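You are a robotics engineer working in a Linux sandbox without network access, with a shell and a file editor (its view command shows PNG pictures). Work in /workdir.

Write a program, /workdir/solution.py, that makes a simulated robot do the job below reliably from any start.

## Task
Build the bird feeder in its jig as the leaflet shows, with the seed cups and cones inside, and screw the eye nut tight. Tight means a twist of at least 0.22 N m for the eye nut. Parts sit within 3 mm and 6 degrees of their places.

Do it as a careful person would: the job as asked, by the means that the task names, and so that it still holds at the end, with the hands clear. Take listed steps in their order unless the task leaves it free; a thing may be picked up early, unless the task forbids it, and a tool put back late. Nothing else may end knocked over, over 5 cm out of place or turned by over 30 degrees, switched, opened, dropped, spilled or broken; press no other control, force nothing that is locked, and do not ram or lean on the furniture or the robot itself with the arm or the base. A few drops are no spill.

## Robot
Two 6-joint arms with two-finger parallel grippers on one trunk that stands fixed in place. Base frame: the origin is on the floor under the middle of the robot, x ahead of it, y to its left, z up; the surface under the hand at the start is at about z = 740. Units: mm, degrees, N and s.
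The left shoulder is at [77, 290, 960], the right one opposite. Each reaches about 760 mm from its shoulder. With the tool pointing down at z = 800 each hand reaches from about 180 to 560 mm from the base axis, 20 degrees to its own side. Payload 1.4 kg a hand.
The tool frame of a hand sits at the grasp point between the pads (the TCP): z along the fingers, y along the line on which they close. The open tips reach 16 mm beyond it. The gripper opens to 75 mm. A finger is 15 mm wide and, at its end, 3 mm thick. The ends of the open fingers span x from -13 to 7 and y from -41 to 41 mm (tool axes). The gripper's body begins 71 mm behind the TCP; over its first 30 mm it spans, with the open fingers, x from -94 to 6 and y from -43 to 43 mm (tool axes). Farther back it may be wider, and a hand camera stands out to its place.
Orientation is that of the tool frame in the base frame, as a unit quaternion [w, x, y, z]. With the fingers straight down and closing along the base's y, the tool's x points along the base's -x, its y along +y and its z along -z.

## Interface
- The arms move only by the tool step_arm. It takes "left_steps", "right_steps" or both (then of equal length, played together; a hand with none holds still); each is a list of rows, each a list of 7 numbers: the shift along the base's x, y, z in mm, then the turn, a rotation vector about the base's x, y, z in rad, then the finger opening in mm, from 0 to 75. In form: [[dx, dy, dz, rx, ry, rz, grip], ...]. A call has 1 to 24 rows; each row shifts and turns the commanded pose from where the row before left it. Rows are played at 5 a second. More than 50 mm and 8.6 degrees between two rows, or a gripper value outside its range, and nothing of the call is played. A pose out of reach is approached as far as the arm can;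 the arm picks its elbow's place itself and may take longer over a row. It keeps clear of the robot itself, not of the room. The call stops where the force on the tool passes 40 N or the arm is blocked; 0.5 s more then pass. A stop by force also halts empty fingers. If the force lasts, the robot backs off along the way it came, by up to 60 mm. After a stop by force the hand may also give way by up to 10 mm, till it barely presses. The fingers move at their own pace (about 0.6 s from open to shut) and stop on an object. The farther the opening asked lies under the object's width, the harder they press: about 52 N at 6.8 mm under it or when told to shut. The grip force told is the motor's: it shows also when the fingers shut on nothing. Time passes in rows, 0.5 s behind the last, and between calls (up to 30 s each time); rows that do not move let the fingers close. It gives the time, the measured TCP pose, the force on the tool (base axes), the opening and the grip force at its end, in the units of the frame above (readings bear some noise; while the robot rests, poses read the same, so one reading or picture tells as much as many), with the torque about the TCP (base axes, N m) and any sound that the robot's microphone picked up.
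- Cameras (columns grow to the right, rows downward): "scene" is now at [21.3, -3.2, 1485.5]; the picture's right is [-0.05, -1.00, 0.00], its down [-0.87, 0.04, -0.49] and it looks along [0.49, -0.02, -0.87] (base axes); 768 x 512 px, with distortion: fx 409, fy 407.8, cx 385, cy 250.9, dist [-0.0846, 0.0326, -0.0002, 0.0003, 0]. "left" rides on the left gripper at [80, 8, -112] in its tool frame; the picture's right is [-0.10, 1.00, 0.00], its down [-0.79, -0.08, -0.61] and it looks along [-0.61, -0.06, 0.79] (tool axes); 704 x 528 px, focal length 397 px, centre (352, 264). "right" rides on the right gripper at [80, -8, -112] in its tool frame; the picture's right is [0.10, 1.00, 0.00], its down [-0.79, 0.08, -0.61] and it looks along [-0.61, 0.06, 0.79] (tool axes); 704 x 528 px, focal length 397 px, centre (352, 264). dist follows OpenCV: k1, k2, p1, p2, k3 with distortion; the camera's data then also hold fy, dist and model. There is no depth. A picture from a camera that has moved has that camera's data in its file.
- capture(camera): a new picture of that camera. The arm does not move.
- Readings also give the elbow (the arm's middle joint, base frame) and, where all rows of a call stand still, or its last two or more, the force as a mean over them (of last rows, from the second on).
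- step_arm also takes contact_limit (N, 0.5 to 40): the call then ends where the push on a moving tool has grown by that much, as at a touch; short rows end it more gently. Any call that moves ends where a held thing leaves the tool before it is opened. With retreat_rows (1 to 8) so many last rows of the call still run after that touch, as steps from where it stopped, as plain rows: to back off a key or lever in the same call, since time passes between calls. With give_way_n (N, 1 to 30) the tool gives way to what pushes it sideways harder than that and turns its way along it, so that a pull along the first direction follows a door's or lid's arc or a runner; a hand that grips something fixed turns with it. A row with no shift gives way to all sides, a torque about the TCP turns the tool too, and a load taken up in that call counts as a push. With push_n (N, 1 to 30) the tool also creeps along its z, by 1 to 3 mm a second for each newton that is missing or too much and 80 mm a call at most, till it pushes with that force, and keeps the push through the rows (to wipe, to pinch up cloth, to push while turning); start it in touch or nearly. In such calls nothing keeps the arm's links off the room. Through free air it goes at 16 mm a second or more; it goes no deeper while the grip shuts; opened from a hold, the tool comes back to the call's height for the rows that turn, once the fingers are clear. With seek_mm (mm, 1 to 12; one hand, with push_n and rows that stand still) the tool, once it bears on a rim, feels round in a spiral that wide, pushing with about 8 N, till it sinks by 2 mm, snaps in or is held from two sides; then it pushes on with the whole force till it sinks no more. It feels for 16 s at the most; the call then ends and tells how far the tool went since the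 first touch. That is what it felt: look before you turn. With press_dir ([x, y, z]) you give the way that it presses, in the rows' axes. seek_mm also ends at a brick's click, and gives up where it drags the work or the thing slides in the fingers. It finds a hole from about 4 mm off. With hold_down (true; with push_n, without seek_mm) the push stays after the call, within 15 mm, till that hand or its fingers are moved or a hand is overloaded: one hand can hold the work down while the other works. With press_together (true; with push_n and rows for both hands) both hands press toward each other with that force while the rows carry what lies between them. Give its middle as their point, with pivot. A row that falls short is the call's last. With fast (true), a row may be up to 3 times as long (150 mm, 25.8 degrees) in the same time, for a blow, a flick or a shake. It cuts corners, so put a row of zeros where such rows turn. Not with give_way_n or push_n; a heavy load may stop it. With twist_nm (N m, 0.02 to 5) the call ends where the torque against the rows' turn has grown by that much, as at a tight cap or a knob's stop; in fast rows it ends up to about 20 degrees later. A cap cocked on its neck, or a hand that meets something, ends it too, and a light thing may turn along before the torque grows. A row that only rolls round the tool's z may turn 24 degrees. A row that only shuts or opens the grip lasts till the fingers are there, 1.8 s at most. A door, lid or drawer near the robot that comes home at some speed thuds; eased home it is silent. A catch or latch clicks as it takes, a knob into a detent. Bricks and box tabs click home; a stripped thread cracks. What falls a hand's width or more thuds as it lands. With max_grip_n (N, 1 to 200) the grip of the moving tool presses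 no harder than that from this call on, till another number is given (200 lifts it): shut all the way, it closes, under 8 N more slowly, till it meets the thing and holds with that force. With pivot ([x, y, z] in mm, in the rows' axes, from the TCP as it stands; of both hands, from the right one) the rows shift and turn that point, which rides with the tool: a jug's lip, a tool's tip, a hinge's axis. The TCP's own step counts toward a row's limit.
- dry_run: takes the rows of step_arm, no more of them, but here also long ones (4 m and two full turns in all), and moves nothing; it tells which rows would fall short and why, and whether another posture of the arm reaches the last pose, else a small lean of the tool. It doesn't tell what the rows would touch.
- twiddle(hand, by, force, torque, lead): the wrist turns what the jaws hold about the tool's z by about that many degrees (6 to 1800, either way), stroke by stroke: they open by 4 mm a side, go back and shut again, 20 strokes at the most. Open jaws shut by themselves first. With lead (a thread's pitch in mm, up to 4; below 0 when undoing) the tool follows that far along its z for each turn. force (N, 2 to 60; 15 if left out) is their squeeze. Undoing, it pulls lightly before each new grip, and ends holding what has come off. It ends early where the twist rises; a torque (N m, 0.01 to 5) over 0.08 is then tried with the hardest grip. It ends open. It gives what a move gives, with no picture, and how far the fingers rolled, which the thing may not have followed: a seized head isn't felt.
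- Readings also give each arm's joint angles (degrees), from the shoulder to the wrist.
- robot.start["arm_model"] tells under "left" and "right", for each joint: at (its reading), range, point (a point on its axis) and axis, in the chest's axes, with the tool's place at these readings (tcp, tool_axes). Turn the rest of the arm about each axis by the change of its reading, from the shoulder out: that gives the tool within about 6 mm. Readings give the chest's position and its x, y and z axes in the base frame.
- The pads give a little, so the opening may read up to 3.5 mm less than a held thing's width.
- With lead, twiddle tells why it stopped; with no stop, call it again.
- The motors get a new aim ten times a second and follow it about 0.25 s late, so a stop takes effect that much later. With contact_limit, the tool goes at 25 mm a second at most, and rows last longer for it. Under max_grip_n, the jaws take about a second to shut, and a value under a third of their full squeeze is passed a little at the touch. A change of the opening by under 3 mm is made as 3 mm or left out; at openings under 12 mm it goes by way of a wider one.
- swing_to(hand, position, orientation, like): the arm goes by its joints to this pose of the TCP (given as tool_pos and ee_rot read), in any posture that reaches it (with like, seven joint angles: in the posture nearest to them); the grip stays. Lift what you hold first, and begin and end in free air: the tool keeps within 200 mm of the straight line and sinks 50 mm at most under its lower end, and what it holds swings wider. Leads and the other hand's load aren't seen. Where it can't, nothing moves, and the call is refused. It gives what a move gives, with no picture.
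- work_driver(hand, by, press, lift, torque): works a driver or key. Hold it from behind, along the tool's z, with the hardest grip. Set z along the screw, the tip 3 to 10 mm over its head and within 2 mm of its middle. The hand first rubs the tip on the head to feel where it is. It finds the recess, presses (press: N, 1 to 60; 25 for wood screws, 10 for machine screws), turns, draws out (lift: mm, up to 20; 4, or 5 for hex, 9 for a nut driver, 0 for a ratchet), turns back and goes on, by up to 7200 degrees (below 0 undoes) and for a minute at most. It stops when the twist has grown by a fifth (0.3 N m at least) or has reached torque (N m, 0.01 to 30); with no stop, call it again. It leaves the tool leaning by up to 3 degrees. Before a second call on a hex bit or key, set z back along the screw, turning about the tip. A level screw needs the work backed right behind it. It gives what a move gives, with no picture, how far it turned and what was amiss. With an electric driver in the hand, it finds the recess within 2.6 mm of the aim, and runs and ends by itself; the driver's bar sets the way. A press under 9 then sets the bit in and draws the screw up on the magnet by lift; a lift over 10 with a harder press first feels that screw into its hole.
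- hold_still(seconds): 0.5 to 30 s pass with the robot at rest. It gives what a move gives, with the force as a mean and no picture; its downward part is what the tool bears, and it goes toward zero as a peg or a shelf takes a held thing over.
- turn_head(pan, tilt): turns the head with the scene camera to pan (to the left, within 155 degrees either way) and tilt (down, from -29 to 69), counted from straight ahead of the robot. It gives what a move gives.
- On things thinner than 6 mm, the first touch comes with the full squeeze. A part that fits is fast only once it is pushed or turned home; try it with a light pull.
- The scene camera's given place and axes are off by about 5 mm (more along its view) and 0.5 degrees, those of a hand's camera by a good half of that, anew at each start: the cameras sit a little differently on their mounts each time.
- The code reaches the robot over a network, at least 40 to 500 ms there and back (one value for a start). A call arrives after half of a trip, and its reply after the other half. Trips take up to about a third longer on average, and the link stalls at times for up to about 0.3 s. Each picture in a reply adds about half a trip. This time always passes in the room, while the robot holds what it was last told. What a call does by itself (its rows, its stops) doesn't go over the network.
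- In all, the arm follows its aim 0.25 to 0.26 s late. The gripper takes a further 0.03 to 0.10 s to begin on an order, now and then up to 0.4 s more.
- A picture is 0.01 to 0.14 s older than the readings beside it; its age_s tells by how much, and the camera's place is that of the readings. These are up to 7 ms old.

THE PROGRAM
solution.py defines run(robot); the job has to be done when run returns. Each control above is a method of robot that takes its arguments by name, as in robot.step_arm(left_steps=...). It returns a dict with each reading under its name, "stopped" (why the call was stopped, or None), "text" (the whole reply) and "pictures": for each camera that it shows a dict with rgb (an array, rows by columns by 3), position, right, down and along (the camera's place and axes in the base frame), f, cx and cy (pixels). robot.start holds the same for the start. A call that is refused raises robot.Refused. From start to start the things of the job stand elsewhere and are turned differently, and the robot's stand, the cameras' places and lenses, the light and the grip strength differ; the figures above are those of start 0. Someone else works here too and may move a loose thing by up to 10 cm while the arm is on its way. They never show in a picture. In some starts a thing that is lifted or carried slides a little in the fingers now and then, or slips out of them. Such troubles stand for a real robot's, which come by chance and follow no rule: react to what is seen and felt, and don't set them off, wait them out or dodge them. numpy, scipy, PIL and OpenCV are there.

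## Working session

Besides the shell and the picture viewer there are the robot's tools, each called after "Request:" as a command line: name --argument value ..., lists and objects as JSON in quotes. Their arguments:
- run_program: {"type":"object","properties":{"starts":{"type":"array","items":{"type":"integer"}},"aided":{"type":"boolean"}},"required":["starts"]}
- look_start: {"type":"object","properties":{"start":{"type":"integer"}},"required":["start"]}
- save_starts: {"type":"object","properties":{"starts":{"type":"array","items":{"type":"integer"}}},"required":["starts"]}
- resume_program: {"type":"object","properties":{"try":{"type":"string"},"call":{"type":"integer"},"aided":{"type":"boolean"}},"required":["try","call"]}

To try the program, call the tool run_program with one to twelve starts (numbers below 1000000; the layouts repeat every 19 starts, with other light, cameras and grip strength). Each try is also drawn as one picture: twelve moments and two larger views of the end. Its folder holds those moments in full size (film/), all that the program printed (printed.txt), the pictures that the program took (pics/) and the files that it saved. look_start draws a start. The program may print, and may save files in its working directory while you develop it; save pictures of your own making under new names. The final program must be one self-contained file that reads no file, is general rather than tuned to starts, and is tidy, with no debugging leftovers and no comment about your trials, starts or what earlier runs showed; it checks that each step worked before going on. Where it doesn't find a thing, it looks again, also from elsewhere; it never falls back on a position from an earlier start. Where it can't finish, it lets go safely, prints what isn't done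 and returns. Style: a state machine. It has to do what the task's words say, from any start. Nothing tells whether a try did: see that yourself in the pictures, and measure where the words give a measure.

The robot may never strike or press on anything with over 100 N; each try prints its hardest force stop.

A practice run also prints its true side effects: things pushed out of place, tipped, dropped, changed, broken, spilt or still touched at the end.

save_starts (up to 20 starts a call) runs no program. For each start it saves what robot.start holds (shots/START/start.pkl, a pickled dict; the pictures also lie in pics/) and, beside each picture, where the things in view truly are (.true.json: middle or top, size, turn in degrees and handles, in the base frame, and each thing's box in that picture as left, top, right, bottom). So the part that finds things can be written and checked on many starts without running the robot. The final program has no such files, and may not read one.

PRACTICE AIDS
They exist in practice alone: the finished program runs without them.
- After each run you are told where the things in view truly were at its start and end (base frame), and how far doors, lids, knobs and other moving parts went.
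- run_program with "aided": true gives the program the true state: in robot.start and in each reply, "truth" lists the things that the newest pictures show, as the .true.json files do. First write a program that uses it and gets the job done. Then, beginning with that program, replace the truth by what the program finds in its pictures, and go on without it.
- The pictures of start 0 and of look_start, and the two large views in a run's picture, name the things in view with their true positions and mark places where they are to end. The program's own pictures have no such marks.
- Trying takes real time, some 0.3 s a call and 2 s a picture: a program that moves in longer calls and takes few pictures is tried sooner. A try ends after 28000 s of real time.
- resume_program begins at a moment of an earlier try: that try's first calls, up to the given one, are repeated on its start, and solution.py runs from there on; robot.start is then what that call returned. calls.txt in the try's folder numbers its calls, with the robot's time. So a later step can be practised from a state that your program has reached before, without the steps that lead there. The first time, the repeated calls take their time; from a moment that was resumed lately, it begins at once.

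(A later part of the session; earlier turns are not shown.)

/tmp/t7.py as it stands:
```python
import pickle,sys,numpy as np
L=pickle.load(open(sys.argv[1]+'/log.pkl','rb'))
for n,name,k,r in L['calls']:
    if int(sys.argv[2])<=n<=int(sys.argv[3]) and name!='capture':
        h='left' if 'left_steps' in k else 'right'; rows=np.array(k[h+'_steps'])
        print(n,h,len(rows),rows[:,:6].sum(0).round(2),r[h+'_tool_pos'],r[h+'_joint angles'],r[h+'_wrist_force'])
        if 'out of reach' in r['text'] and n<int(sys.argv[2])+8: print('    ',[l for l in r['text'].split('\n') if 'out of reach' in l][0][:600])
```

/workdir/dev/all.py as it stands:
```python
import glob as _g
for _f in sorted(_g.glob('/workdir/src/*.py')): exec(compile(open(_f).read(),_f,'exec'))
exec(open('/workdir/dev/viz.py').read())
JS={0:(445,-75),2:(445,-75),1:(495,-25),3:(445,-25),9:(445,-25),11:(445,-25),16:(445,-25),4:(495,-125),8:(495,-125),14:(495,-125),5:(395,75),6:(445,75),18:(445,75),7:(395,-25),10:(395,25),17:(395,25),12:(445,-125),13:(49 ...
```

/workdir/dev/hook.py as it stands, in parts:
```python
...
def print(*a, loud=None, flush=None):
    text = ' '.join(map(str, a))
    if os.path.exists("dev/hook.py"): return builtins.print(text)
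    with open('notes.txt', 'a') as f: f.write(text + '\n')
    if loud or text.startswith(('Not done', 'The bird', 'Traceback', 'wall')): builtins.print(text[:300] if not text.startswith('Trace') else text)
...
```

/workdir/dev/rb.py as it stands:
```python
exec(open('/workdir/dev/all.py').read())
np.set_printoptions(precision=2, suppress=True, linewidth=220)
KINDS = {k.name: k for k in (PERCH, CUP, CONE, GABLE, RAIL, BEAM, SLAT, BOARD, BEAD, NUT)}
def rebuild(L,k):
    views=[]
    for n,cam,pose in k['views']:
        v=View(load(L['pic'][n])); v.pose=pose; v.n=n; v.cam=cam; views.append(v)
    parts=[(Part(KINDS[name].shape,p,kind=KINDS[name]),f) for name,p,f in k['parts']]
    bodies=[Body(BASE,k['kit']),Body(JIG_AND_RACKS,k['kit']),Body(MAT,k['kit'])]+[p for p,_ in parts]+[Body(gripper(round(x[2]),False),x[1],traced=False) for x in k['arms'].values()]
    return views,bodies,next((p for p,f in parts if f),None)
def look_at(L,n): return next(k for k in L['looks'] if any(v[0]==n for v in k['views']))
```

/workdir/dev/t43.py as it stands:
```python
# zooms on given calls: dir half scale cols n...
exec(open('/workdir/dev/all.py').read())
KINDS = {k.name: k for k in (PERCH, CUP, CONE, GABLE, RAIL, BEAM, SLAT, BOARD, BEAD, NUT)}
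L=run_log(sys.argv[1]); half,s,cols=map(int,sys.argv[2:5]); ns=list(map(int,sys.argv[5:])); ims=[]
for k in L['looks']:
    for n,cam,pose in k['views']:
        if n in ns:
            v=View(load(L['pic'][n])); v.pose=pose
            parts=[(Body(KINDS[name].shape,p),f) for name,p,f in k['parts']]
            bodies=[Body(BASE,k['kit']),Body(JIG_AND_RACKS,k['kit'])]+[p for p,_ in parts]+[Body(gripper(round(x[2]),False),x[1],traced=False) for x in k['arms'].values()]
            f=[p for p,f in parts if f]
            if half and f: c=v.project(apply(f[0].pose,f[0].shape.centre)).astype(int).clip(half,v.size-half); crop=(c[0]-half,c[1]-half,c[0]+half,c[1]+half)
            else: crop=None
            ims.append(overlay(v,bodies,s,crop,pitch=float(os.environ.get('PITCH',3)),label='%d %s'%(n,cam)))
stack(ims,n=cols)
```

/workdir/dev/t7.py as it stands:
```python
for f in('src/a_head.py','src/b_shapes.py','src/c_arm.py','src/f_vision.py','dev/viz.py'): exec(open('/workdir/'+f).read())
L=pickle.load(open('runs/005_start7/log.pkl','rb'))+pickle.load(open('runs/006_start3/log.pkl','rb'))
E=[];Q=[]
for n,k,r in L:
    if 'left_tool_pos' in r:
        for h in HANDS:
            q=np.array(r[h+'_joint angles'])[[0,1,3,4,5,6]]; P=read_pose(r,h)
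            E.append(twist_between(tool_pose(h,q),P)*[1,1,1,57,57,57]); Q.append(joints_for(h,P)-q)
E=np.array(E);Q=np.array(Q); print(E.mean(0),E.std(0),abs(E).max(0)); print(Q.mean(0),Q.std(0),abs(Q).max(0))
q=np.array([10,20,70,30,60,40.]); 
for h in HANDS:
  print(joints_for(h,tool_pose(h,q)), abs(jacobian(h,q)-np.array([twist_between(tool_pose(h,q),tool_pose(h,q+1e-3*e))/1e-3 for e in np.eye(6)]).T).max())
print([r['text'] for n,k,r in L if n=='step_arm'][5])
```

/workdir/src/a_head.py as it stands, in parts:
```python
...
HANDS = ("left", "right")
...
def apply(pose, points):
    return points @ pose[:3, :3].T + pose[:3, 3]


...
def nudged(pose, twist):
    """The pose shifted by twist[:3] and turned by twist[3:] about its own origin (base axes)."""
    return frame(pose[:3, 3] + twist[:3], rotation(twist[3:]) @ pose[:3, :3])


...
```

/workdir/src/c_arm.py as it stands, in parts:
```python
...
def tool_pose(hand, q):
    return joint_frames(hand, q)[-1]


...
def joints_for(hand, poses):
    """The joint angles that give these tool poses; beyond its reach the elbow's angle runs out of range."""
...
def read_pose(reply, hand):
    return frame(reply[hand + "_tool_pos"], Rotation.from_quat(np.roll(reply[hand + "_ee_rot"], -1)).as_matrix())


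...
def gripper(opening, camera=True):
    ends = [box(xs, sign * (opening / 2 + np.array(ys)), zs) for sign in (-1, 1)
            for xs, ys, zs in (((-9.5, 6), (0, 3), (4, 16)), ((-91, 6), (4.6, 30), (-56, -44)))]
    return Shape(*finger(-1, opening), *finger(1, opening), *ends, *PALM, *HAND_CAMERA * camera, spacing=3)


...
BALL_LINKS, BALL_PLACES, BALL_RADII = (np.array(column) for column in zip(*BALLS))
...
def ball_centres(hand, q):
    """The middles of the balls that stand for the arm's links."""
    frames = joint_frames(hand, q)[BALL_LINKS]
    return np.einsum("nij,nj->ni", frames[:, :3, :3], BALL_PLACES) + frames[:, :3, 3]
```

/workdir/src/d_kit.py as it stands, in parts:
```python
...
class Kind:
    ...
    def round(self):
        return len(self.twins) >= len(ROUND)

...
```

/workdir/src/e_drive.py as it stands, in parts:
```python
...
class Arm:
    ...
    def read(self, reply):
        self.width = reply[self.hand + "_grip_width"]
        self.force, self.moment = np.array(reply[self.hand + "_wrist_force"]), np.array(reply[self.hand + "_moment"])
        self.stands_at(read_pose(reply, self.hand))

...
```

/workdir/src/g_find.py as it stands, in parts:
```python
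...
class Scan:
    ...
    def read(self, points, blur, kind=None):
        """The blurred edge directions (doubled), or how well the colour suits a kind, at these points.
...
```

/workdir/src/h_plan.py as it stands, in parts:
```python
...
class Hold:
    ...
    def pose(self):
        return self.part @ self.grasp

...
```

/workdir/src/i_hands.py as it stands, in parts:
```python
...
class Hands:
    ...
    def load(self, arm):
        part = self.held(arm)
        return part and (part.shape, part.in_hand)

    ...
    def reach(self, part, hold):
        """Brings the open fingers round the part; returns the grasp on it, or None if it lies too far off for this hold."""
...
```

```bash
cd /workdir; cat src/c_arm.py | sed -n 1,127p; python3 dev/t43.py runs/029_start170 0 1 2 281 287 288 295
```

```text
# ---------------------------------------------------------------- the arms' geometry

UPPER_ARM, FOREARM, FOREARM_BEND, WRIST_LINK = 264.0, 252.24, 13.76, 74.0
TCP_FROM_WRIST = np.array([44.0, 0.0, 166.3])
LOWEST = np.array([-140.0, -80.0, 23.0, -85.0, 8.0, -114.0])
HIGHEST = np.array([165.0, 110.0, 165.0, 85.0, 172.0, 114.0])
PARKED = np.array([[-32.0, 2, 99, 69, 90, -30], [-40, -5, 95, 69, 90, -30], [-15, -10, 105, 69, 90, -15]])
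SIDE = {"left": -1, "right": 1}
AJAR, EMPTY = 14, 1.5


def arm_base(hand):
    return np.array([60.0, -300.0 * SIDE[hand], 960.1])


def joint_frames(hand, q):
    """The frame behind each joint, and last that of the tool."""
    side = SIDE[hand]
    steps = (frame(arm_base(hand)) @ turn(Z, side * q[0]),
             shift(20) @ turn(Y, q[1]),
             shift(z=UPPER_ARM) @ turn(Y, q[2] - FOREARM_BEND),
             shift(z=FOREARM) @ turn(Y, q[3] + FOREARM_BEND),
             shift(z=WRIST_LINK) @ turn(X, side * (q[4] - 90)),
             turn(Z, side * q[5]),
             frame(TCP_FROM_WRIST))
    return np.array(list(itertools.accumulate(steps, np.matmul)))


def tool_pose(hand, q):
    return joint_frames(hand, q)[-1]


def jacobian(hand, q):
    """The tool's twist for one degree of each joint."""
    frames = joint_frames(hand, q)
    axes = frames[range(6), :3, (2, 1, 1, 1, 0, 2)] * np.array([SIDE[hand], 1, 1, 1, SIDE[hand], SIDE[hand]])[:, None]
    return np.vstack([np.cross(axes, frames[6, :3, 3] - frames[:6, :3, 3]).T, axes.T]) * np.pi / 180


def joints_for(hand, poses):
    """The joint angles that give these tool poses; beyond its reach the elbow's angle runs out of range."""
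    side, axes = SIDE[hand], poses[..., :3, :3]
    wrist = poses[..., :3, 3] - axes @ TCP_FROM_WRIST - arm_base(hand)
    yaw = np.arctan2(wrist[..., 1], wrist[..., 0])
    cos, sin = np.cos(yaw)[..., None], np.sin(yaw)[..., None]
    ahead, across = cos * axes[..., 0, :] + sin * axes[..., 1, :], cos * axes[..., 1, :] - sin * axes[..., 0, :]
    pitch = np.arctan2(ahead[..., 2], axes[..., 2, 2]) % (2 * np.pi)
    out = np.hypot(wrist[..., 0], wrist[..., 1]) - 20 - WRIST_LINK * np.sin(pitch)
    up = wrist[..., 2] - WRIST_LINK * np.cos(pitch)
    fold = (out ** 2 + up ** 2 - UPPER_ARM ** 2 - FOREARM ** 2) / (2 * UPPER_ARM * FOREARM)
    elbow = np.arccos(fold.clip(-1, 1))
    shoulder = np.arctan2(out, up) - np.arctan2(FOREARM * np.sin(elbow), UPPER_ARM + FOREARM * np.cos(elbow))
    q = np.degrees(np.stack([side * yaw, shoulder, elbow, pitch - shoulder - elbow,
                             -side * np.arcsin(across[..., 2].clip(-1, 1)),
                             side * np.arctan2(across[..., 0], across[..., 1])], -1))
    q[..., 2] -= 100 * np.maximum(fold - 1, 0)
    return q + (0, 0, FOREARM_BEND, -FOREARM_BEND, 90, 0)


def slack(q):
    """Degrees to the nearest joint limit; those of the wrist count for less as two of its axes come into line."""
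    spare = np.minimum(q - LOWEST, HIGHEST - q)
    spare[..., 3::2] = np.minimum(spare[..., 3::2], spare[..., 3::2] * abs(np.sin(np.radians(q[..., 4:5]))))
    return spare.min(-1)


def within_limits(hand, q):
    """The posture within the joints' limits that brings the tool nearest to where this one would."""
    low, high, weights = LOWEST - 1.8, HIGHEST + 1.8, np.repeat((1, 90), 3)
    nearest = q.clip(low, high)
    for _ in range(4 * (nearest != q).any()):
        rows = jacobian(hand, nearest) * weights[:, None] * ((low < nearest) & (nearest < high))
        error = twist_between(tool_pose(hand, nearest), tool_pose(hand, q)) * weights
        nearest = (nearest + np.linalg.solve(rows.T @ rows + 0.1 * np.eye(6), rows.T @ error)).clip(low, high)
    return nearest


def read_pose(reply, hand):
    return frame(reply[hand + "_tool_pos"], Rotation.from_quat(np.roll(reply[hand + "_ee_rot"], -1)).as_matrix())


def picture_pose(picture):
    axes = Rotation.from_matrix(np.array([picture[k] for k in ("right", "down", "along")]).T).as_matrix()
    return frame(picture["position"], axes)


FINGER = ((16.1, -2.7, 5.1, 0.1, 2.6), (14.1, -6.0, 5.6, 0, 3.0), (-2.1, -20.9, 5.7, 0.2, 5.8), (-11.9, -30.0, 5.8, 0.9, 7.6),
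          (-26.0, -42.2, 5.8, 1.7, 13.4), (-34.5, -52.9, 5.9, 2.8, 19.5), (-44.2, -66.6, 5.9, 4.6, 28.6))


def finger(sign, opening):
    """The pieces of one finger, from its cross-sections: z, back, front, inner face, outer face."""
    return [Convex([(x, sign * (opening / 2 + y), z) for z, back, front, *faces in pair for x in (back, front) for y in faces])
            for pair in zip(FINGER, FINGER[1:])]


PALM = [box((-97, 9), both(48), (-104, -68)), box((-94, 6), both(45), (-68, -56)), rod(32, (-200, -104), shift(-44), 10)]
HAND_CAMERA = [box((-20, 80), both(14), (-129, -114)),
               Convex(apply(shift(80, 0, -112) @ turn(Y, -38), box(both(14), both(23), (-24, 2)).corners))]


@lru_cache(None)
def gripper(opening, camera=True):
    ends = [box(xs, sign * (opening / 2 + np.array(ys)), zs) for sign in (-1, 1)
            for xs, ys, zs in (((-9.5, 6), (0, 3), (4, 16)), ((-91, 6), (4.6, 30), (-56, -44)))]
    return Shape(*finger(-1, opening), *finger(1, opening), *ends, *PALM, *HAND_CAMERA * camera, spacing=3)


BALLS = ([(1, (0, 0, z), 45) for z in (90, 150, 210)] + [(2, (0, 0, 0), 60)]
         + [(2, (-58 * (1 - k), 0, 14 + 238 * k), 44) for k in np.linspace(0, 1, 7)]
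         + [(3, (0, 0, 50), 42), (3, (-55, 0, WRIST_LINK), 42), (4, (0, 0, 0), 40)])
BALL_LINKS, BALL_PLACES, BALL_RADII = (np.array(column) for column in zip(*BALLS))


@lru_cache(None)
def robot_stand(pad=0, front=0):
    """The stand with the arms' feet, grown by a pad, and at its front by another."""
    return Shape(box((-70, 166 + front), both(425 + pad), (760, 860 + pad / 2)), rod(45 + pad, (860, 1560), shift(-40)),
                 *[rod(50 + pad, (860, 1010), shift(*arm_base(hand)[:2])) for hand in HANDS])


def ball_centres(hand, q):
    """The middles of the balls that stand for the arm's links."""
    frames = joint_frames(hand, q)[BALL_LINKS]
    return np.einsum("nij,nj->ni", frames[:, :3, :3], BALL_PLACES) + frames[:, :3, 3]
```

View /workdir/pics/z.png

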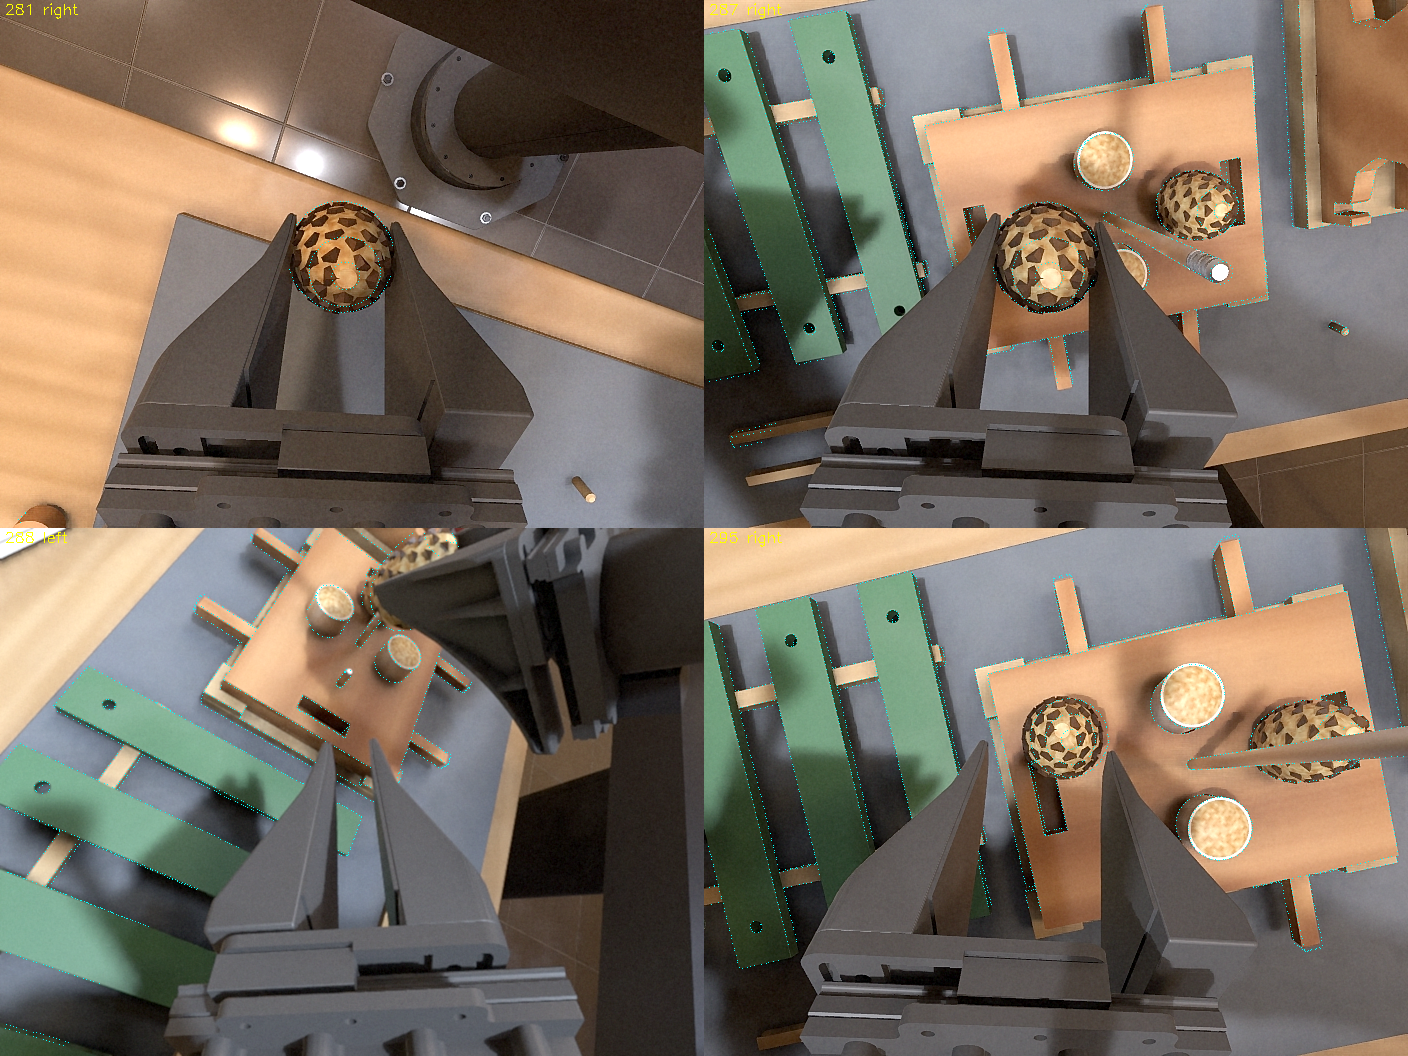

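```bash
cd /workdir; python3 /tmp/t7.py runs/029_start170 282 294; cat > /tmp/t8.py <<'EOF'
exec(open('/workdir/dev/rb.py').read())
import pickle,glob,re
def cfg(r): return {h:joints_for(h,read_pose(r,h)) for h in HANDS}
def report(q,w):
    B={h:ball_centres(h,q[h]) for h in HANDS}; T={h:tool_pose(h,q[h]) for h in HANDS}
    d=cdist(B['left'],B['right'])-BALL_RADII[:,None]-BALL_RADII; i,j=np.unravel_index(d.argmin(),d.shape); out=['ball-ball %.0f (%d,%d)'%(d.min(),i,j)]
    for a,b in (HANDS,HANDS[::-1]):
        sk=gripper(round(w[a])).skin; d=cdist(apply(T[a],sk),B[b])-BALL_RADII; i,j=np.unravel_index(d.argmin(),d.shape); out.append('%s hand %s - ball %d: %.0f'%(a,sk[i].round(),j,d.min()))
    s=[gripper(round(w[h])).skin for h in HANDS]; dd,jj=cKDTree(apply(T['right'],s[1])).query(apply(T['left'],s[0])); i=dd.argmin(); out.append('hand-hand %.0f %s %s'%(dd.min(),s[0][i].round(),s[1][jj[i]].round()))
    return '; '.join(out)
for d in sorted(glob.glob('runs/02[6-9]*')):
    try: L=pickle.load(open(d+'/log.pkl','rb'))
    except Exception: continue
    last=-9
    for n,name,k,r in L['calls']:
        if 'meet the other arm' in r.get('text','') and n>last+3:
            last=n; print(d,n,re.findall(r'(\w+ hand) out of reach.*?\((row[^)]*)\)',r['text'])[:1]); print('   ',report(cfg(r),{h:r[h+'_grip_width'] for h in HANDS}))
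EOF
python3 /tmp/t8.py
```

```text
282 left 17 [-2.8250e+01  4.0394e+02  8.6960e+01  2.1000e-01  7.7000e-01  5.1000e-01] [289.4, 470.9, 990.5] [-32.3, 1.9, 0.0, 99.6, 68.5, 90.0, -30.2] [-1.1, -0.8, -0.7]
283 right 24 [301.74 243.45 338.86  -0.59  -1.13   1.83] [535.7, -17.0, 1136.1] [42.5, 30.1, 0.0, 54.4, 49.5, 116.5, -99.7] [-1.2, -1.3, -1.8]
284 right 10 [-100.14  155.19 -212.68   -0.49    0.38    0.43] [444.0, 156.0, 926.1] [60.1, 68.4, 0.0, 20.6, 72.9, 113.6, -107.1] [-0.8, -2.2, 0.1]
285 left 24 [ 136.96 -210.19  -67.14   -1.37    1.09    1.35] [423.6, 261.8, 923.8] [-19.6, 32.4, 0.0, 101.6, 64.6, 37.7, 83.3] [-0.8, -1.1, -0.4]
286 left 5 [ 14.76 -13.24 -28.71  -0.08   0.27   0.14] [440.4, 248.2, 895.2] [-17.0, 37.3, 0.0, 101.8, 61.0, 35.0, 101.9] [-0.7, 0.9, 0.9]
289 right 13 [ 1.530e+00  8.540e+00 -7.927e+01  1.000e-02 -3.000e-02  0.000e+00] [442.6, 157.5, 827.7] [60.5, 69.0, 0.0, 41.9, 53.0, 114.8, -107.0] [0.5, 0.6, 1.3]
290 right 15 [ 7.600e-01 -3.550e+00 -2.124e+01  0.000e+00  1.000e-02 -1.000e-02] [447.3, 154.6, 817.7] [60.7, 70.1, 0.0, 43.4, 50.0, 117.9, -106.6] [-3.9, -0.6, 8.1]
291 right 12 [-6.14 -1.25 -7.52 -0.    0.04  0.  ] [447.5, 154.9, 816.6] [60.6, 70.0, 0.0, 43.7, 49.7, 117.3, -106.5] [-0.6, 0.7, 11.9]
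292 right 2 [18.76  9.91  5.11  0.03 -0.11 -0.03] [456.9, 155.9, 817.1] [60.7, 72.5, 0.0, 40.7, 48.9, 121.2, -106.1] [-5.9, -2.6, 11.9]
293 right 1 [0. 0. 0. 0. 0. 0.] [457.8, 158.3, 816.4] [60.7, 72.7, 0.0, 40.7, 48.0, 121.3, -106.1] [-2.9, 2.2, 12.1]
294 right 11 [-1.975e+01  9.930e+00  6.328e+01 -1.000e-02 -7.000e-02 -3.000e-02] [435.4, 174.3, 864.8] [63.6, 71.8, 0.0, 31.7, 58.3, 122.6, -102.1] [-1.4, -3.0, -0.4]
runs/028_start151 588 [('right hand', 'row 10: the arm would meet the other arm; short by 20.0 mm and 2.0 degrees')]
    ball-ball 43 (3,12); left hand [ -90.  -48. -104.] - ball 12: 187; right hand [-94.  45. -58.] - ball 7: 51; hand-hand 66 [-34. -48. -68.] [-10.   8.  16.]
runs/028_start151 593 [('left hand', 'row 2: the arm would meet the other arm; short by 4.0 mm and 0.0 degrees')]
    ball-ball 43 (3,12); left hand [ -90.  -48. -104.] - ball 12: 190; right hand [-94.  45. -58.] - ball 7: 50; hand-hand 67 [-34. -48. -68.] [-10.   8.  16.]
runs/029_start170 350 [('left hand', 'row 5: the arm would meet the other arm; short by 5.0 mm and 2.0 degrees')]
    ball-ball 25 (6,12); left hand [  84.   22. -140.] - ball 13: 139; right hand [-97.  46. -68.] - ball 8: 36; hand-hand 48 [   9.   46. -104.] [-10. -10.  16.]
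runs/029_start170 354 [('left hand', 'row 1: the arm would meet the other arm; short by 4.0 mm and 2.0 degrees')]
    ball-ball 25 (6,12); left hand [  84.   22. -140.] - ball 13: 139; right hand [-97.  46. -68.] - ball 8: 36; hand-hand 48 [   9.   46. -104.] [-10. -10.  16.]
runs/029_start170 358 [('right hand', 'row 2: the arm would meet the other arm; short by 11.0 mm and 0.0 degrees')]
    ball-ball 25 (6,12); left hand [  84.   22. -140.] - ball 13: 131; right hand [-97.  48. -76.] - ball 8: 40; hand-hand 46 [  84.   22. -140.] [-48. -38. -44.]
runs/029_start170 362 [('right hand', 'row 1: the arm would meet the other arm; short by 15.0 mm and 1.0 degrees')]
    ball-ball 25 (6,12); left hand [  84.   22. -140.] - ball 13: 132; right hand [-97.  48. -76.] - ball 8: 41; hand-hand 46 [  84.   22. -140.] [-48. -38. -44.]
```

```bash
cd /workdir; grep -n "Trouble\|== \|swing\|heard\|Put in" runs/029_start172/notes.txt | cut -c1-150 | tail -32; grep -n -A400 "take eye nut" runs/029_start172/notes.txt | grep -v "look \|tighten" | cut -c1-150 | awk 'NR<24 || NR%9==0' | head -70
```

```text
380:Put in: ridge board.
381:   == take spacer [ -46 -392  -25] for 18 call 680 cost 12.1 right g [-0.1 -0.  13. ] z [ 0. -0. -1.] [-0.1  1.  -0.3] stop 0.0 sl 26 HANDOVER 28s
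391:   == take spacer [-130 -344  -25] for 18 call 702 cost 11.8 right g [-0.1 -0.  13. ] z [ 0.  0. -1.] [-0.1  1.  -0.3] stop 0.0 sl 26 HANDOVER 27s
411:Put in: spacer.
412:   == take eye nut [  28 -446  -26] for 19 call 750 cost 7.3 right g [ -0.  -12.8   9.4] z [-0.1 -0.3 -1. ] [ 0.9  0.5 -0.2] stop 0 sl 33  1s
415:   == take eye nut [  29 -445  -28] for 19 call 758 cost 8.8 right g [ -6.5 -11.3   7.1] z [ 0.2 -0.1 -1. ] [1.  0.3 0. ] stop 0 sl 13  1s
417:   == take eye nut [  30 -444  -29] for 19 call 763 cost 7.2 right g [ -0.  -12.8   9.4] z [ 0.1 -0.2 -1. ] [ 0.9  0.5 -0.2] stop 0 sl 33  0s
432:Put in: eye nut.
433:   swing 4.3 right 35 80 -10
440:   swing 4.9 right 45 92.1 2.1
484:   swing 2.9 right 45 80 -10
493:   swing 3.0 right 45 67.4 -22.6
539:   swing 2.9 right 45 80 -10
552:   swing 3.0 right 45 67.9 -22.1
598:   swing 2.9 right 45 80 -10
603:   swing 3.0 right 45 67.8 -22.2
649:   swing 2.9 right 45 80 -10
654:   swing 3.0 right 45 68.0 -22.0
700:   swing 2.9 right 45 80 -10
713:   swing 3.0 right 45 67.4 -22.6
759:   swing 2.9 right 45 80 -10
765:   swing 4.9 left 35 -8.3 -68.3
799:   swing 3.5 left 35 10 -80
804:Trouble: stopped in row 2 (left hand): the held thing left the tool; the commanded pose is now the measured one.
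810:   swing 4.2 right 35 80 -10
816:Trouble: stopped in row 1 (right hand): the held thing left the tool; the commanded pose is now the measured one.
822:   swing 4.2 right 35 80 -10
830:   swing 4.9 left 35 -8.7 -68.7
864:   swing 4.3 left 35 10 -80
874:   swing 8.2 left 50 -62.3 -92.3
896:   swing 4.4 right 40 83.4 -6.6
957:   swing 4.9 right 40 22.4 -17.6
412:   == take eye nut [  28 -446  -26] for 19 call 750 cost 7.3 right g [ -0.  -12.8   9.4] z [-0.1 -0.3 -1. ] [ 0.9  0.5 -0.2] stop 0 sl 33  1s
415:   == take eye nut [  29 -445  -28] for 19 call 758 cost 8.8 right g [ -6.5 -11.3   7.1] z [ 0.2 -0.1 -1. ] [1.  0.3 0. ] stop 0 sl 13  1s
417:   == take eye nut [  30 -444  -29] for 19 call 763 cost 7.2 right g [ -0.  -12.8   9.4] z [ 0.1 -0.2 -1. ] [ 0.9  0.5 -0.2] stop 0 sl 33  0s
420-   shut [-0.2  0.2 -0.2 -0.   0.   0. ] 20.0 21 [ 0.   0.  -0.5]
422-   -- fit eye nut [  29 -445    6] for 19 call 773 cost 3.9 right g [-0.2 14.   8.4] z [-0.  -0.2 -1. ] [ 1.   0.3 -0.2] stop 0 sl 33  0s
425-   hover [ 0.2 -0.2 -6.1] tilt [0.4 0.3 0. ] F [ 1.1  0.  -0.3]
426-   down  [ 0.3  0.1 -0.2] tilt [ 0.2  0.  -0.1] F [ 0.6 -1.   1.5]
428-   seen  [ 0.3  0.  -0.4] tilt [ 0.2  0.3 -0.2] F [ 0.6 -1.   1.5]
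429-   home  [0.5 0.9 0.7] tilt [ 0.3  0.1 -0.4] F [ 0.2 -1.   3.2]
431-   END   [-0.1  0.  -0.3] tilt [-0.   0.3  0. ] F [ 1.7  1.  -0.3]
432-Put in: eye nut.
433-   swing 4.3 right 35 80 -10
435-   nut [  0.4  -0.2 142.3] -79.9 104.8
436-   shut 31.1 [1.6 1.4 2.4] [-1.  2. -1.]
437-   turned -20.0 31.1 [-3.6 -2.2 -0.4] [-5.  1.  2.]
439-   nut [  0.6  -0.2 142.3] -87.9 -100.0
440-   swing 4.9 right 45 92.1 2.1
442-   nut [  0.3  -0.  142.3] 83.5 -87.9
443-   shut 5.9 [ 1.8  0.1 -0.3] [14.  7.  3.]
481-   turned -84.6 5.9 [-2.4 -1.7 -0.5] [3. 3. 6.]
483-   nut [  0.2  -0.1 142.4] 0.5 -1.1
484-   swing 2.9 right 45 80 -10
485-   shut 6.3 [0.9 0.8 0.3] [-3.  1. -5.]
490-   turned -91.0 31.1 [-1.9 -2.1 -0.6] [-4.  1.  5.]
543-   nut [  0.3   0.3 141.7] -103.0 -99.4
595-   turned -94.1 5.9 [-1.7 -2.6  0.2] [-12. -10.   4.]
648-   nut [  0.1   0.4 140.4] 155.7 154.2
700-   swing 2.9 right 45 80 -10
712-   nut [  0.    0.2 139.3] 67.4 -99.7
764-   nut [  0.1   0.3 139. ] -8.3 -100.1
802-   turned -20.5 20.7 [-2.6  3.6 -5.6] [ -4.  10. -11.]
816-Trouble: stopped in row 1 (right hand): the held thing left the tool; the commanded pose is now the measured one.
```

```bash
cd /workdir; sed -n '433,1010p' runs/029_start172/notes.txt | grep -v "look " | awk '/tighten/{t++; if(t%12!=1) next} !/tighten/{t=0} {print}' | cut -c1-130 | sed -n '14,150p'
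```

```text
   nut [  0.2  -0.1 142.4] 0.5 -1.1
   swing 2.9 right 45 80 -10
   shut 6.3 [0.9 0.8 0.3] [-3.  1. -5.]
   turned -10.0 6.3 [-3.6 -2.2 -0.4] [ -2. -24.   3.]
   nut [  0.2   0.1 142.5] -8.5 -9.6
   shut 31.1 [2.1 0.6 3.7] [-2. -2. -3.]
   turned -91.0 31.1 [-1.9 -2.1 -0.6] [-4.  1.  5.]
   nut [ -0.    0.  142.3] 67.4 -99.5
   swing 3.0 right 45 67.4 -22.6
   shut 5.9 [0.8 0.5 0.2] [-2. -3. -7.]
   tighten 65.1 65.4 5.9 [2.7 0.6 2.3] [-6.  5.  3.]
   tighten 37.5 37.7 5.9 [2.  1.9 2.5] [-15.  11.   7.]
   tighten 9.9 10.5 5.9 [-1.6 -2.9  1. ] [-10.  20.   3.]
   tighten -17.6 -17.3 5.9 [-2.4 -3.1 -0.2] [1. 1. 5.]
   turned -93.6 5.9 [-2.6 -2.8 -0.4] [-7. -7.  8.]
   nut [  0.1   0.4 141.8] -24.7 -26.2
   swing 2.9 right 45 80 -10
   shut 31.1 [ 1.7 -0.7  4. ] [-3.  0. -5.]
   turned -74.7 31.1 [-2.3 -1.2 -0.7] [-7.  1.  2.]
   nut [  0.3   0.3 141.7] -103.0 -99.4
   shut 5.9 [ 0.3 -0.8  1.3] [ 5. 10.  5.]
   turned -86.2 5.9 [-1.5 -2.1  0.2] [0. 0. 4.]
   nut [  0.1   0.3 141.5] 171.9 170.8
   shut 31.1 [ 2.7 -0.3  4.8] [-3.  1. -2.]
   turned -91.1 31.1 [-2.3 -2.5  0.4] [-5.  3.  2.]
   nut [ -0.    0.3 141.3] -112.1 80.8
   swing 3.0 right 45 67.9 -22.1
   shut 5.9 [ 0.4  0.4 -0.4] [-7.  3. -2.]
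   tighten 65.6 65.9 5.9 [2.8 2.  1.4] [-6. -3. 10.]
   tighten 38.0 38.2 5.9 [ 0.1 -0.6  0.7] [ 10. -15.   6.]
   tighten 10.5 10.8 5.9 [-3.1 -1.  -0.1] [ -1. -14.   8.]
   tighten -17.1 -16.8 5.9 [-0.5 -1.   0.2] [-2.  1.  6.]
   turned -94.1 5.9 [-1.7 -2.6  0.2] [-12. -10.   4.]
   nut [  0.1   0.3 140.9] 155.4 153.8
   swing 2.9 right 45 80 -10
   shut 31.1 [1.2 0.2 1.3] [-5.  2. -5.]
   turned -74.8 31.1 [-1.9 -1.4  1.2] [-6.  3.  6.]
   nut [ -0.1   0.3 140.8] -112.2 80.7
   swing 3.0 right 45 67.8 -22.2
   shut 5.9 [ 0.  -0.2 -0.3] [-2.  2. -3.]
   tighten 65.5 65.5 5.9 [3.6 1.7 1.7] [-11.   8.   4.]
   tighten 37.9 38.0 5.9 [2.5 1.9 0.3] [-19.  20.   4.]
   tighten 10.4 10.8 5.9 [-1.2 -1.2 -0.3] [-12.  20.   9.]
   tighten -17.2 -17.0 5.9 [-3.4 -2.1  0.7] [ -2. -27.   4.]
   turned -93.6 5.9 [-0.6 -2.5 -0.2] [-10.  12.   8.]
   nut [  0.1   0.4 140.4] 155.7 154.2
   swing 2.9 right 45 80 -10
   shut 31.1 [ 1.5 -0.2  1.4] [-2.  3. -6.]
   turned -75.0 31.1 [-2.4 -2.4  0.4] [-5. -1.  8.]
   nut [ -0.    0.2 140.3] -112.0 80.7
   swing 3.0 right 45 68.0 -22.0
   shut 6.3 [1.8 1.4 0.8] [-3. 12. -2.]
   tighten 65.7 65.5 6.3 [3.4 0.9 0.2] [-14.  11.   8.]
   tighten 38.1 38.2 6.3 [ 1.3 -0.4 -0.5] [ 27. -21.   6.]
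   tighten 10.5 11.2 6.3 [-1.8 -2.   0.6] [-4.  7.  4.]
   tighten -17.1 -16.6 6.3 [-3.1 -1.8  0.2] [ -8. -15.   6.]
   turned -93.9 6.3 [-1.4 -2.2  0.3] [  1. -25.   4.]
   nut [  0.2   0.5 139.9] 155.5 154.1
   swing 2.9 right 45 80 -10
   shut 31.1 [-1.8 -0.6  0.1] [ 1. -4. -4.]
   turned -75.1 31.1 [-1.4 -1.6 -0.1] [-9.  1.  5.]
   nut [  0.3   0.3 139.7] 76.9 80.5
   shut 5.9 [-3.2 -2.  -0.6] [14. -3.  4.]
   turned -86.4 5.9 [-3.5 -2.   0.8] [  0. -22.   5.]
   nut [  0.1   0.  139.3] -8.0 -9.5
   shut 31.1 [-1.8 -0.6  0.3] [ -1. -11.  -5.]
   turned -91.6 31.1 [-3.2 -2.5  0. ] [-1. -2.  4.]
   nut [  0.    0.2 139.3] 67.4 -99.7
   swing 3.0 right 45 67.4 -22.6
   shut 5.9 [-0.5 -0.5  0.6] [-7.  1. -2.]
   tighten 65.1 65.4 5.9 [0.1 1.4 0.7] [-13.  -1.   9.]
   tighten 37.5 37.8 5.9 [-1.5 -1.3 -0.3] [ 17. -17.   4.]
   tighten 9.9 10.5 5.9 [-1.  -0.4  0.2] [-11.   1.   9.]
   tighten -17.7 -17.4 5.9 [-1.2 -2.2 -0.5] [1. 6. 7.]
   turned -94.0 5.9 [-2.4 -3.2  0.3] [ -5. -23.   6.]
   nut [  0.2   0.3 138.9] -25.6 -26.7
   swing 2.9 right 45 80 -10
   shut 31.1 [-3.9 -1.2 -0.2] [ -2. -11.  -5.]
   [1151] stopped: stopped in row 16 (right hand): the held thing left the tool; the commanded pose is now the measured one
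   turned -74.5 6.3 [0.1 1.2 0.7] [-1. -2.  5.]
   nut [  0.1   0.3 139. ] -8.3 -100.1
   swing 4.9 left 35 -8.3 -68.3
   nut [  0.3   0.2 138.6] -10.5 -8.3
   shut 6.3 [ 2.4 -1.4  3.8] [-13.   4.  -1.]
   tighten -12.8 -12.6 6.3 [ 3.1 -2.6  0.1] [-5.  2.  9.]
   tighten -40.2 -40.1 6.3 [-1.7  0.7 -4.9] [ 3. -8.  5.]
   tighten -67.7 -67.2 6.3 [-1.3  1.2 -4.8] [ -5. -10.  11.]
   turned -61.1 6.3 [-3.1  1.9 -3.9] [-16. -22.  12.]
   nut [  0.    0.3 138.1] -72.4 -71.6
   swing 3.5 left 35 10 -80
   shut 28.5 [-1.8  0.5  0.3] [ 6.  1. -2.]
   [1196] stopped: stopped in row 7 (left hand): the torque grew by the amount asked; the commanded pose is now the measured one
   turned -20.5 20.7 [-2.6  3.6 -5.6] [ -4.  10. -11.]
   [1197] stopped: stopped in row 2 (left hand): the held thing left the tool; the commanded pose is now the measured one
Trouble: stopped in row 2 (left hand): the held thing left the tool; the commanded pose is now the measured one.
   survey [] missing [] 0s
   swing 4.2 right 35 80 -10
   nut [  5.   -3.1 140.5] -93.6 -92.9
   shut 31.1 [-0.6  0.   0.3] [ 5. -4. -5.]
   turned -96.5 21.8 [-2.5 -2.1 -0.5] [0. 2. 0.]
   [1221] stopped: stopped in row 1 (right hand): the held thing left the tool; the commanded pose is now the measured one
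Trouble: stopped in row 1 (right hand): the held thing left the tool; the commanded pose is now the measured one.
   survey [] missing [] 0s
   swing 4.2 right 35 80 -10
   nut [  4.8  -3.3 141.7] 169.9 169.8
   shut 31.1 [-0.9 -0.8  0.5] [ 2. -4. -4.]
   [1244] stopped: stopped in row 18 (right hand): the held thing left the tool; the commanded pose is now the measured one
   turned -90.4 6.7 [0.9 1.8 2.9] [-7.  6.  0.]
   nut [  0.   -0.1 140.9] 171.3 79.6
   swing 4.9 left 35 -8.7 -68.7
   nut [ -0.2   1.  138.8] 168.9 171.3
   shut 6.3 [ 2.  -0.1  1.4] [-19.  24.  -2.]
   tighten -13.4 -12.6 5.9 [ 3.3 -2.5  3. ] [-6. 35.  7.]
   tighten -40.2 -38.6 6.3 [0.5 0.8 0.3] [-55.  13.  11.]
   tighten -66.6 -65.2 6.3 [-2.1  2.1 -0.4] [-61.  21.  16.]
   turned -57.8 6.3 [-3.2  2.4  0.1] [-60.  26.  16.]
   nut [  1.6  -4.3 142.2] 110.6 111.1
   swing 4.3 left 35 10 -80
   shut 7.8 [ 3.9 -2.3  4. ] [-2. 23.  5.]
   turned -9.2 7.8 [-3.7  1.1  0.4] [-5. 26. 13.]
   nut [  1.5  -3.7 144.2] 102.7 101.4
   shut 31.4 [-0.3 -0.7  0.3] [ 0.  1. -6.]
   [1295] stopped: stopped in row 9 (left hand): the held thing left the tool; the commanded pose is now the measured one
   turned -41.3 22.6 [1.7 0.4 0.6] [-14.  13.  -6.]
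   nut [ -0.9   0.  140.3] 117.7 61.4
   swing 8.2 left 50 -62.3 -92.3
   nut [  0.6  -0.3 141.4] 116.2 117.7
   shut 6.3 [1.3 0.2 1.1] [-21.  37.  -3.]
   tighten -66.1 -65.2 5.9 [-1.8  0.   0.2] [-19.  22.  16.]
   tighten -91.9 -91.0 5.9 [-2.5 -1.5  0.1] [22. 27. 15.]
   turned -31.3 5.9 [-2.7 -0.9 -0.3] [15. 29. 13.]
   nut [  2.2  -0.1 139.8] 83.4 84.9
   swing 4.4 right 40 83.4 -6.6
   nut [  0.6  -0.5 139.6] 83.1 83.4
   shut 19.6 [ 4.  -0.3  3.4] [ -7.  -5. -16.]
   tighten 80.8 80.9 18.1 [ 3.4 -0.3  2.6] [-4. -2. 13.]
   tighten 54.4 55.0 18.1 [ 2.6 -0.4  1.1] [-7. -3. 16.]
```

```bash
cd /workdir; grep -n "look" runs/029_start172/notes.txt | awk -F'#' '{split($2,a," "); if (a[1]>=1140 && a[1]<=1300) print}' | cut -c1-110; python3 /tmp/t7.py runs/029_start172 1190 1201 | cut -c1-210; for d in runs/029_*; do echo $d $(grep -c "  shut" $d/notes.txt) $(grep -c "swing" $d/notes.txt) $(grep "   nut" $d/notes.txt | tail -1); done
```

```text
757:      look r#1148 d1.1/0.3 | [ 0.2  0.3 -0.1 -0.   0.1  1.1] s0.76
763:      look r#1154 d0.9/0.3 | [ 0.1  0.3  0.3  0.3  0.2 91.8] s0.81
766:      look l#1159 d2.6/0.2 | [ 0.3  0.2 -0.4 -0.2  0.1 -2.2] s0.74
797:      look l#1193 d1.3/0.4 | [ 0.   0.3 -0.3 -0.3 -0.  -0.8] s0.83
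805:      look l#1205 d1.4/0.2
806:      look l#1207 d0.6/0.2
807:      look r#1209 d0.8/0.3
808:      look r#1211 d0.7/0.1
811:      look r#1215 d2.3/0.4 | [ 5.  -3.1  2.5 -1.9  3.7 -0.8] s0.49
817:      look l#1229 d1.4/0.2
818:      look l#1231 d0.7/0.1
819:      look r#1233 d0.6/0.1
820:      look r#1235 d0.8/0.1
823:      look r#1239 d2.0/0.3 | [ 4.8 -3.3  1.4  0.4  3.5  0.1] s0.75
828:      look r#1247 d4.0/1.0 | [ 0.  -0.1 -0.5  2.   1.9 91.7] s0.72
831:      look l#1252 d3.5/1.1 | [-0.2  1.  -2.2 -1.6  1.7 -2.3] s0.72
862:      look l#1286 d2.4/0.4 | [ 1.6 -4.3  3.6  0.4  3.5 -0.5] s0.83
867:      look l#1292 d2.6/0.3 | [ 1.5 -3.7  2.   0.5  3.3  1.4] s0.82
872:      look l#1298 d2.2/1.8 | [-0.9  0.  -3.7  0.4  1.2 56.3] s0.74
1190 left 3 [-1.37 -2.09  0.09 -0.    0.   -0.04] [496.1, -16.2, 947.6] [32.1, 49.0, 0.0, 44.5, 61.2, 68.9, -36.0] [-3.1, 1.9, -3.9]
1191 left 2 [1.6  2.58 0.22 0.02 0.   0.02] [496.9, -15.5, 948.1] [32.0, 49.4, 0.0, 43.5, 61.8, 69.0, -36.0] [-3.8, 2.7, -4.1]
1192 left 1 [0. 0. 0. 0. 0. 0.] [497.1, -15.8, 948.4] [32.1, 49.4, 0.0, 43.4, 61.8, 69.0, -36.0] [-1.8, 1.6, -0.8]
1194 left 15 [-2.360e+00 -5.610e+00  1.568e+01 -1.000e-02 -1.000e-01  1.560e+00] [496.4, -25.2, 964.1] [42.3, 61.2, 0.0, 17.7, 79.5, 120.1, 52.2] [1.7, -1.2, -0.8]
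1195 left 1 [0. 0. 0. 0. 0. 0.] [492.5, -20.9, 965.9] [42.4, 59.9, 0.0, 19.7, 79.8, 120.5, 52.4] [-1.8, 0.5, 0.3]
1196 left 20 [  1.35   3.53 -15.85  -0.02   0.09  -1.71] [493.0, -25.2, 950.3] [40.5, 46.1, 0.0, 49.8, 55.7, 109.5, 31.3] [-2.6, 3.6, -5.6]
1197 left 2 [0. 0. 0. 0. 0. 0.] [492.6, -21.0, 952.5] [40.6, 46.1, 0.0, 49.2, 57.0, 111.1, 32.5] [-0.6, -0.7, 0.5]
1198 left 1 [0. 0. 0. 0. 0. 0.] [492.5, -21.1, 952.4] [40.6, 46.1, 0.0, 49.2, 57.0, 111.1, 32.5] [0.6, 0.3, -0.5]
1199 left 6 [-2.395e+01 -2.120e+00  2.581e+01 -2.000e-02  2.000e-02 -3.000e-02] [471.4, -22.3, 976.7] [41.9, 42.1, 0.0, 50.4, 60.0, 110.3, 32.9] [3.8, -3.2, 0.9]
1200 left 1 [0. 0. 0. 0. 0. 0.] [470.8, -22.4, 976.8] [41.9, 42.0, 0.0, 50.6, 60.0, 110.1, 32.9] [2.1, -2.2, 0.4]
1201 right 1 [0. 0. 0. 0. 0. 0.] [287.1, -468.3, 992.3] [-32.3, 1.7, 0.0, 99.4, 69.4, 89.6, -30.1] [0.2, 0.1, 0.2]
runs/029_start166 49 5 nut [ 0.1 0.3 138.7] -137.1 -138.3
runs/029_start167 46 2 nut [ 0.2 0.1 137.9] -75.2 -76.2
runs/029_start168 44 3 nut [ 0.8 -0.1 138.1] 61.8 59.7
runs/029_start169 42 2 nut [ 0.2 0.6 138.3] -1.8 -2.7
runs/029_start170 11 0
runs/029_start171 42 4 nut [ 0.5 -0.2 138.2] -169.7 -171.1
runs/029_start172 53 22 nut [ 0.1 0.5 138.5] 14.3 11.6
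runs/029_start174 42 3 nut [ 0.2 -0.5 138.5] 4.5 4.3
runs/029_start176 44 3 nut [ 0. 0.5 138.4] 31.5 30.7
runs/029_start178 39 2 nut [ 0. 0.2 137.6] -59.3 -60.5
runs/029_start183 38 2 nut [ 0.1 0.4 138.1] -39.2 -41.8
runs/029_start184 43 3 nut [ 0.4 -0. 138.5] 27.7 26.3
```

```bash
cd /workdir; cat > /tmp/t9.py <<'EOF'
exec(open('/workdir/dev/rb.py').read())
L=pickle.load(open('runs/029_start170/log.pkl','rb')); S=pickle.loads(L['snaps'][281]); a=S['arms'][1]
C=tool_pose('right',a['aim']); print(a['aim'],a['q'])
for n,name,k,r in L['calls']:
    if 281<n<=294 and 'right_steps' in k:
        for row in k['right_steps']:
            C=nudged(C,np.array(row[:6]))
            if n in (284,289): print('      ',joints_for('right',C).round(1),C[:3,3].round())
        print(n,'aim',joints_for('right',C).round(1),C[:3,3].round(1),'q',joints_for('right',read_pose(r,'right')).round(1),r['right_tool_pos'],r['time_s'])
    elif 281<n<=294 and 'right_tool_pos' in r: print(n,name,r['right_tool_pos'],r['right_joint angles'])
for n in (281,287,295):
    k=look_at(L,n); q,pose,w,m,st=k['arms']['right']; print(n,q.round(1),pose[:3,3],st[:6],st[6:12],st[18:21])
EOF
python3 /tmp/t9.py
```

```text
[ 13.05  25.56 127.95  45.73  88.16  -3.17] [ 12.81  25.51 128.15  44.8   88.2   -3.28]
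282 step_arm [233.4, -257.5, 791.6] [12.9, 25.5, 0.0, 128.0, 45.0, 88.2, -3.2]
283 aim [  43.    30.6   53.9   50.9  116.8 -100.4] [ 532.7  -13.9 1132.2] q [ 42.5  30.   54.5  49.4 116.5 -99.6] [535.7, -17.0, 1136.1] 675.5
       [  45.2   35.3   49.8   54.3  116.3 -101.3] [ 528.   12. 1108.]
       [  47.4   40.    45.7   57.7  115.9 -102.2] [ 521.   36. 1082.]
       [  49.5   44.7   41.6   61.1  115.5 -103.1] [ 511.   58. 1056.]
       [  51.7   49.3   37.6   64.5  115.1 -104.1] [ 499.   79. 1029.]
       [  53.8   54.    33.5   67.9  114.7 -105. ] [ 485.   98. 1002.]
       [  56.    58.7   29.4   71.3  114.3 -105.9] [470. 115. 975.]
       [  58.1   63.4   25.3   74.7  113.9 -106.8] [452. 129. 947.]
       [  59.6   66.5   22.6   77.   113.6 -107.4] [439. 138. 929.]
       [  60.3   68.1   21.2   78.1  113.5 -107.7] [433. 141. 920.]
       [  60.3   68.1   21.2   78.1  113.5 -107.7] [433. 141. 920.]
284 aim [  60.3   68.1   21.2   78.1  113.5 -107.7] [432.6 141.3 919.5] q [  60.1   68.6   20.3   73.1  113.7 -107.1] [444.0, 156.0, 926.1] 678.2
285 step_arm [439.0, 147.9, 899.2] [60.1, 69.6, 0.0, 23.3, 73.5, 113.6, -107.1]
286 step_arm [439.0, 147.9, 899.4] [60.1, 69.6, 0.0, 23.3, 73.5, 113.6, -107.1]
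       [  60.2   67.4   28.5   69.9  114.1 -107.7] [439. 149. 897.]
       [  60.3   66.7   30.9   68.2  114.1 -107.7] [438. 149. 893.]
       [  60.4   66.3   32.9   66.6  114.2 -107.7] [438. 149. 888.]
       [  60.4   66.    34.6   65.2  114.3 -107.7] [438. 149. 883.]
       [  60.5   65.7   36.1   63.9  114.3 -107.7] [437. 149. 878.]
       [  60.5   65.6   37.5   62.6  114.4 -107.7] [437. 150. 874.]
       [  60.6   65.5   38.7   61.5  114.5 -107.6] [437. 150. 869.]
       [  60.6   65.5   39.9   60.3  114.6 -107.6] [436. 150. 864.]
       [  60.7   66.1   40.9   59.2  114.6 -107.6] [435. 149. 854.]
       [  60.8   66.1   41.9   58.2  114.7 -107.6] [435. 149. 850.]
       [  60.8   66.3   42.8   57.2  114.8 -107.6] [435. 150. 845.]
       [  60.9   66.4   43.6   56.2  114.8 -107.6] [434. 150. 840.]
       [  60.9   66.4   43.6   56.2  114.8 -107.6] [434. 150. 840.]
289 aim [  60.9   66.4   43.6   56.2  114.8 -107.6] [434.1 149.8 840.3] q [  60.5   68.9   42.1   52.8  114.9 -107. ] [442.6, 157.5, 827.7] 692.7
290 aim [  60.6   67.5   46.1   53.1  114.5 -107. ] [434.9 146.2 819. ] q [  60.7   70.    43.7   49.7  117.9 -106.6] [447.3, 154.6, 817.7] 696.5
291 aim [  60.6   67.7   46.2   54.2  112.4 -106.7] [428.7 145.  811.5] q [  60.6   70.2   43.3   49.9  117.4 -106.4] [447.5, 154.9, 816.6] 699.6
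292 aim [  60.6   70.2   43.3   49.9  117.4 -106.4] [447.5 154.9 816.6] q [  60.6   72.5   40.6   49.   121.2 -106.1] [456.9, 155.9, 817.1] 700.8
293 aim [  60.6   70.2   43.3   49.9  117.4 -106.4] [447.5 154.9 816.6] q [  60.7   72.7   40.6   48.   121.3 -106.1] [457.8, 158.3, 816.4] 701.9
294 aim [  63.8   68.5   34.1   61.4  122.3 -102.1] [427.7 164.8 879.9] q [  63.7   72.    31.4   58.4  122.6 -102.1] [435.4, 174.3, 864.8] 704.8
281 [ 12.8  25.5 128.1  44.8  88.2  -3.3] [ 248.35 -253.92  799.23] [ 0.16 -0.25 -1.18  7.5   1.15  0.97] [ 0.02  0.05  0.01 -0.08 -0.03 -0.09] [32.99 10.1  -9.23]
287 [  60.    68.6   25.2   72.5  113.5 -107.2] [458.29 126.91 883.74] [-0.14  0.06 -1.76  7.85  0.99  1.21] [-0.1  -0.    0.19  0.29  0.06 -0.06] [29.67  9.8  -8.48]
295 [  63.6   71.1   33.2   57.6  122.5 -102.2] [460.38 158.31 852.  ] [-0.01 -0.07 -1.7   7.9   1.03  1.08] [-0.13 -0.03 -0.09 -0.03  0.15 -0.32] [31.11  9.31 -8.76]
```

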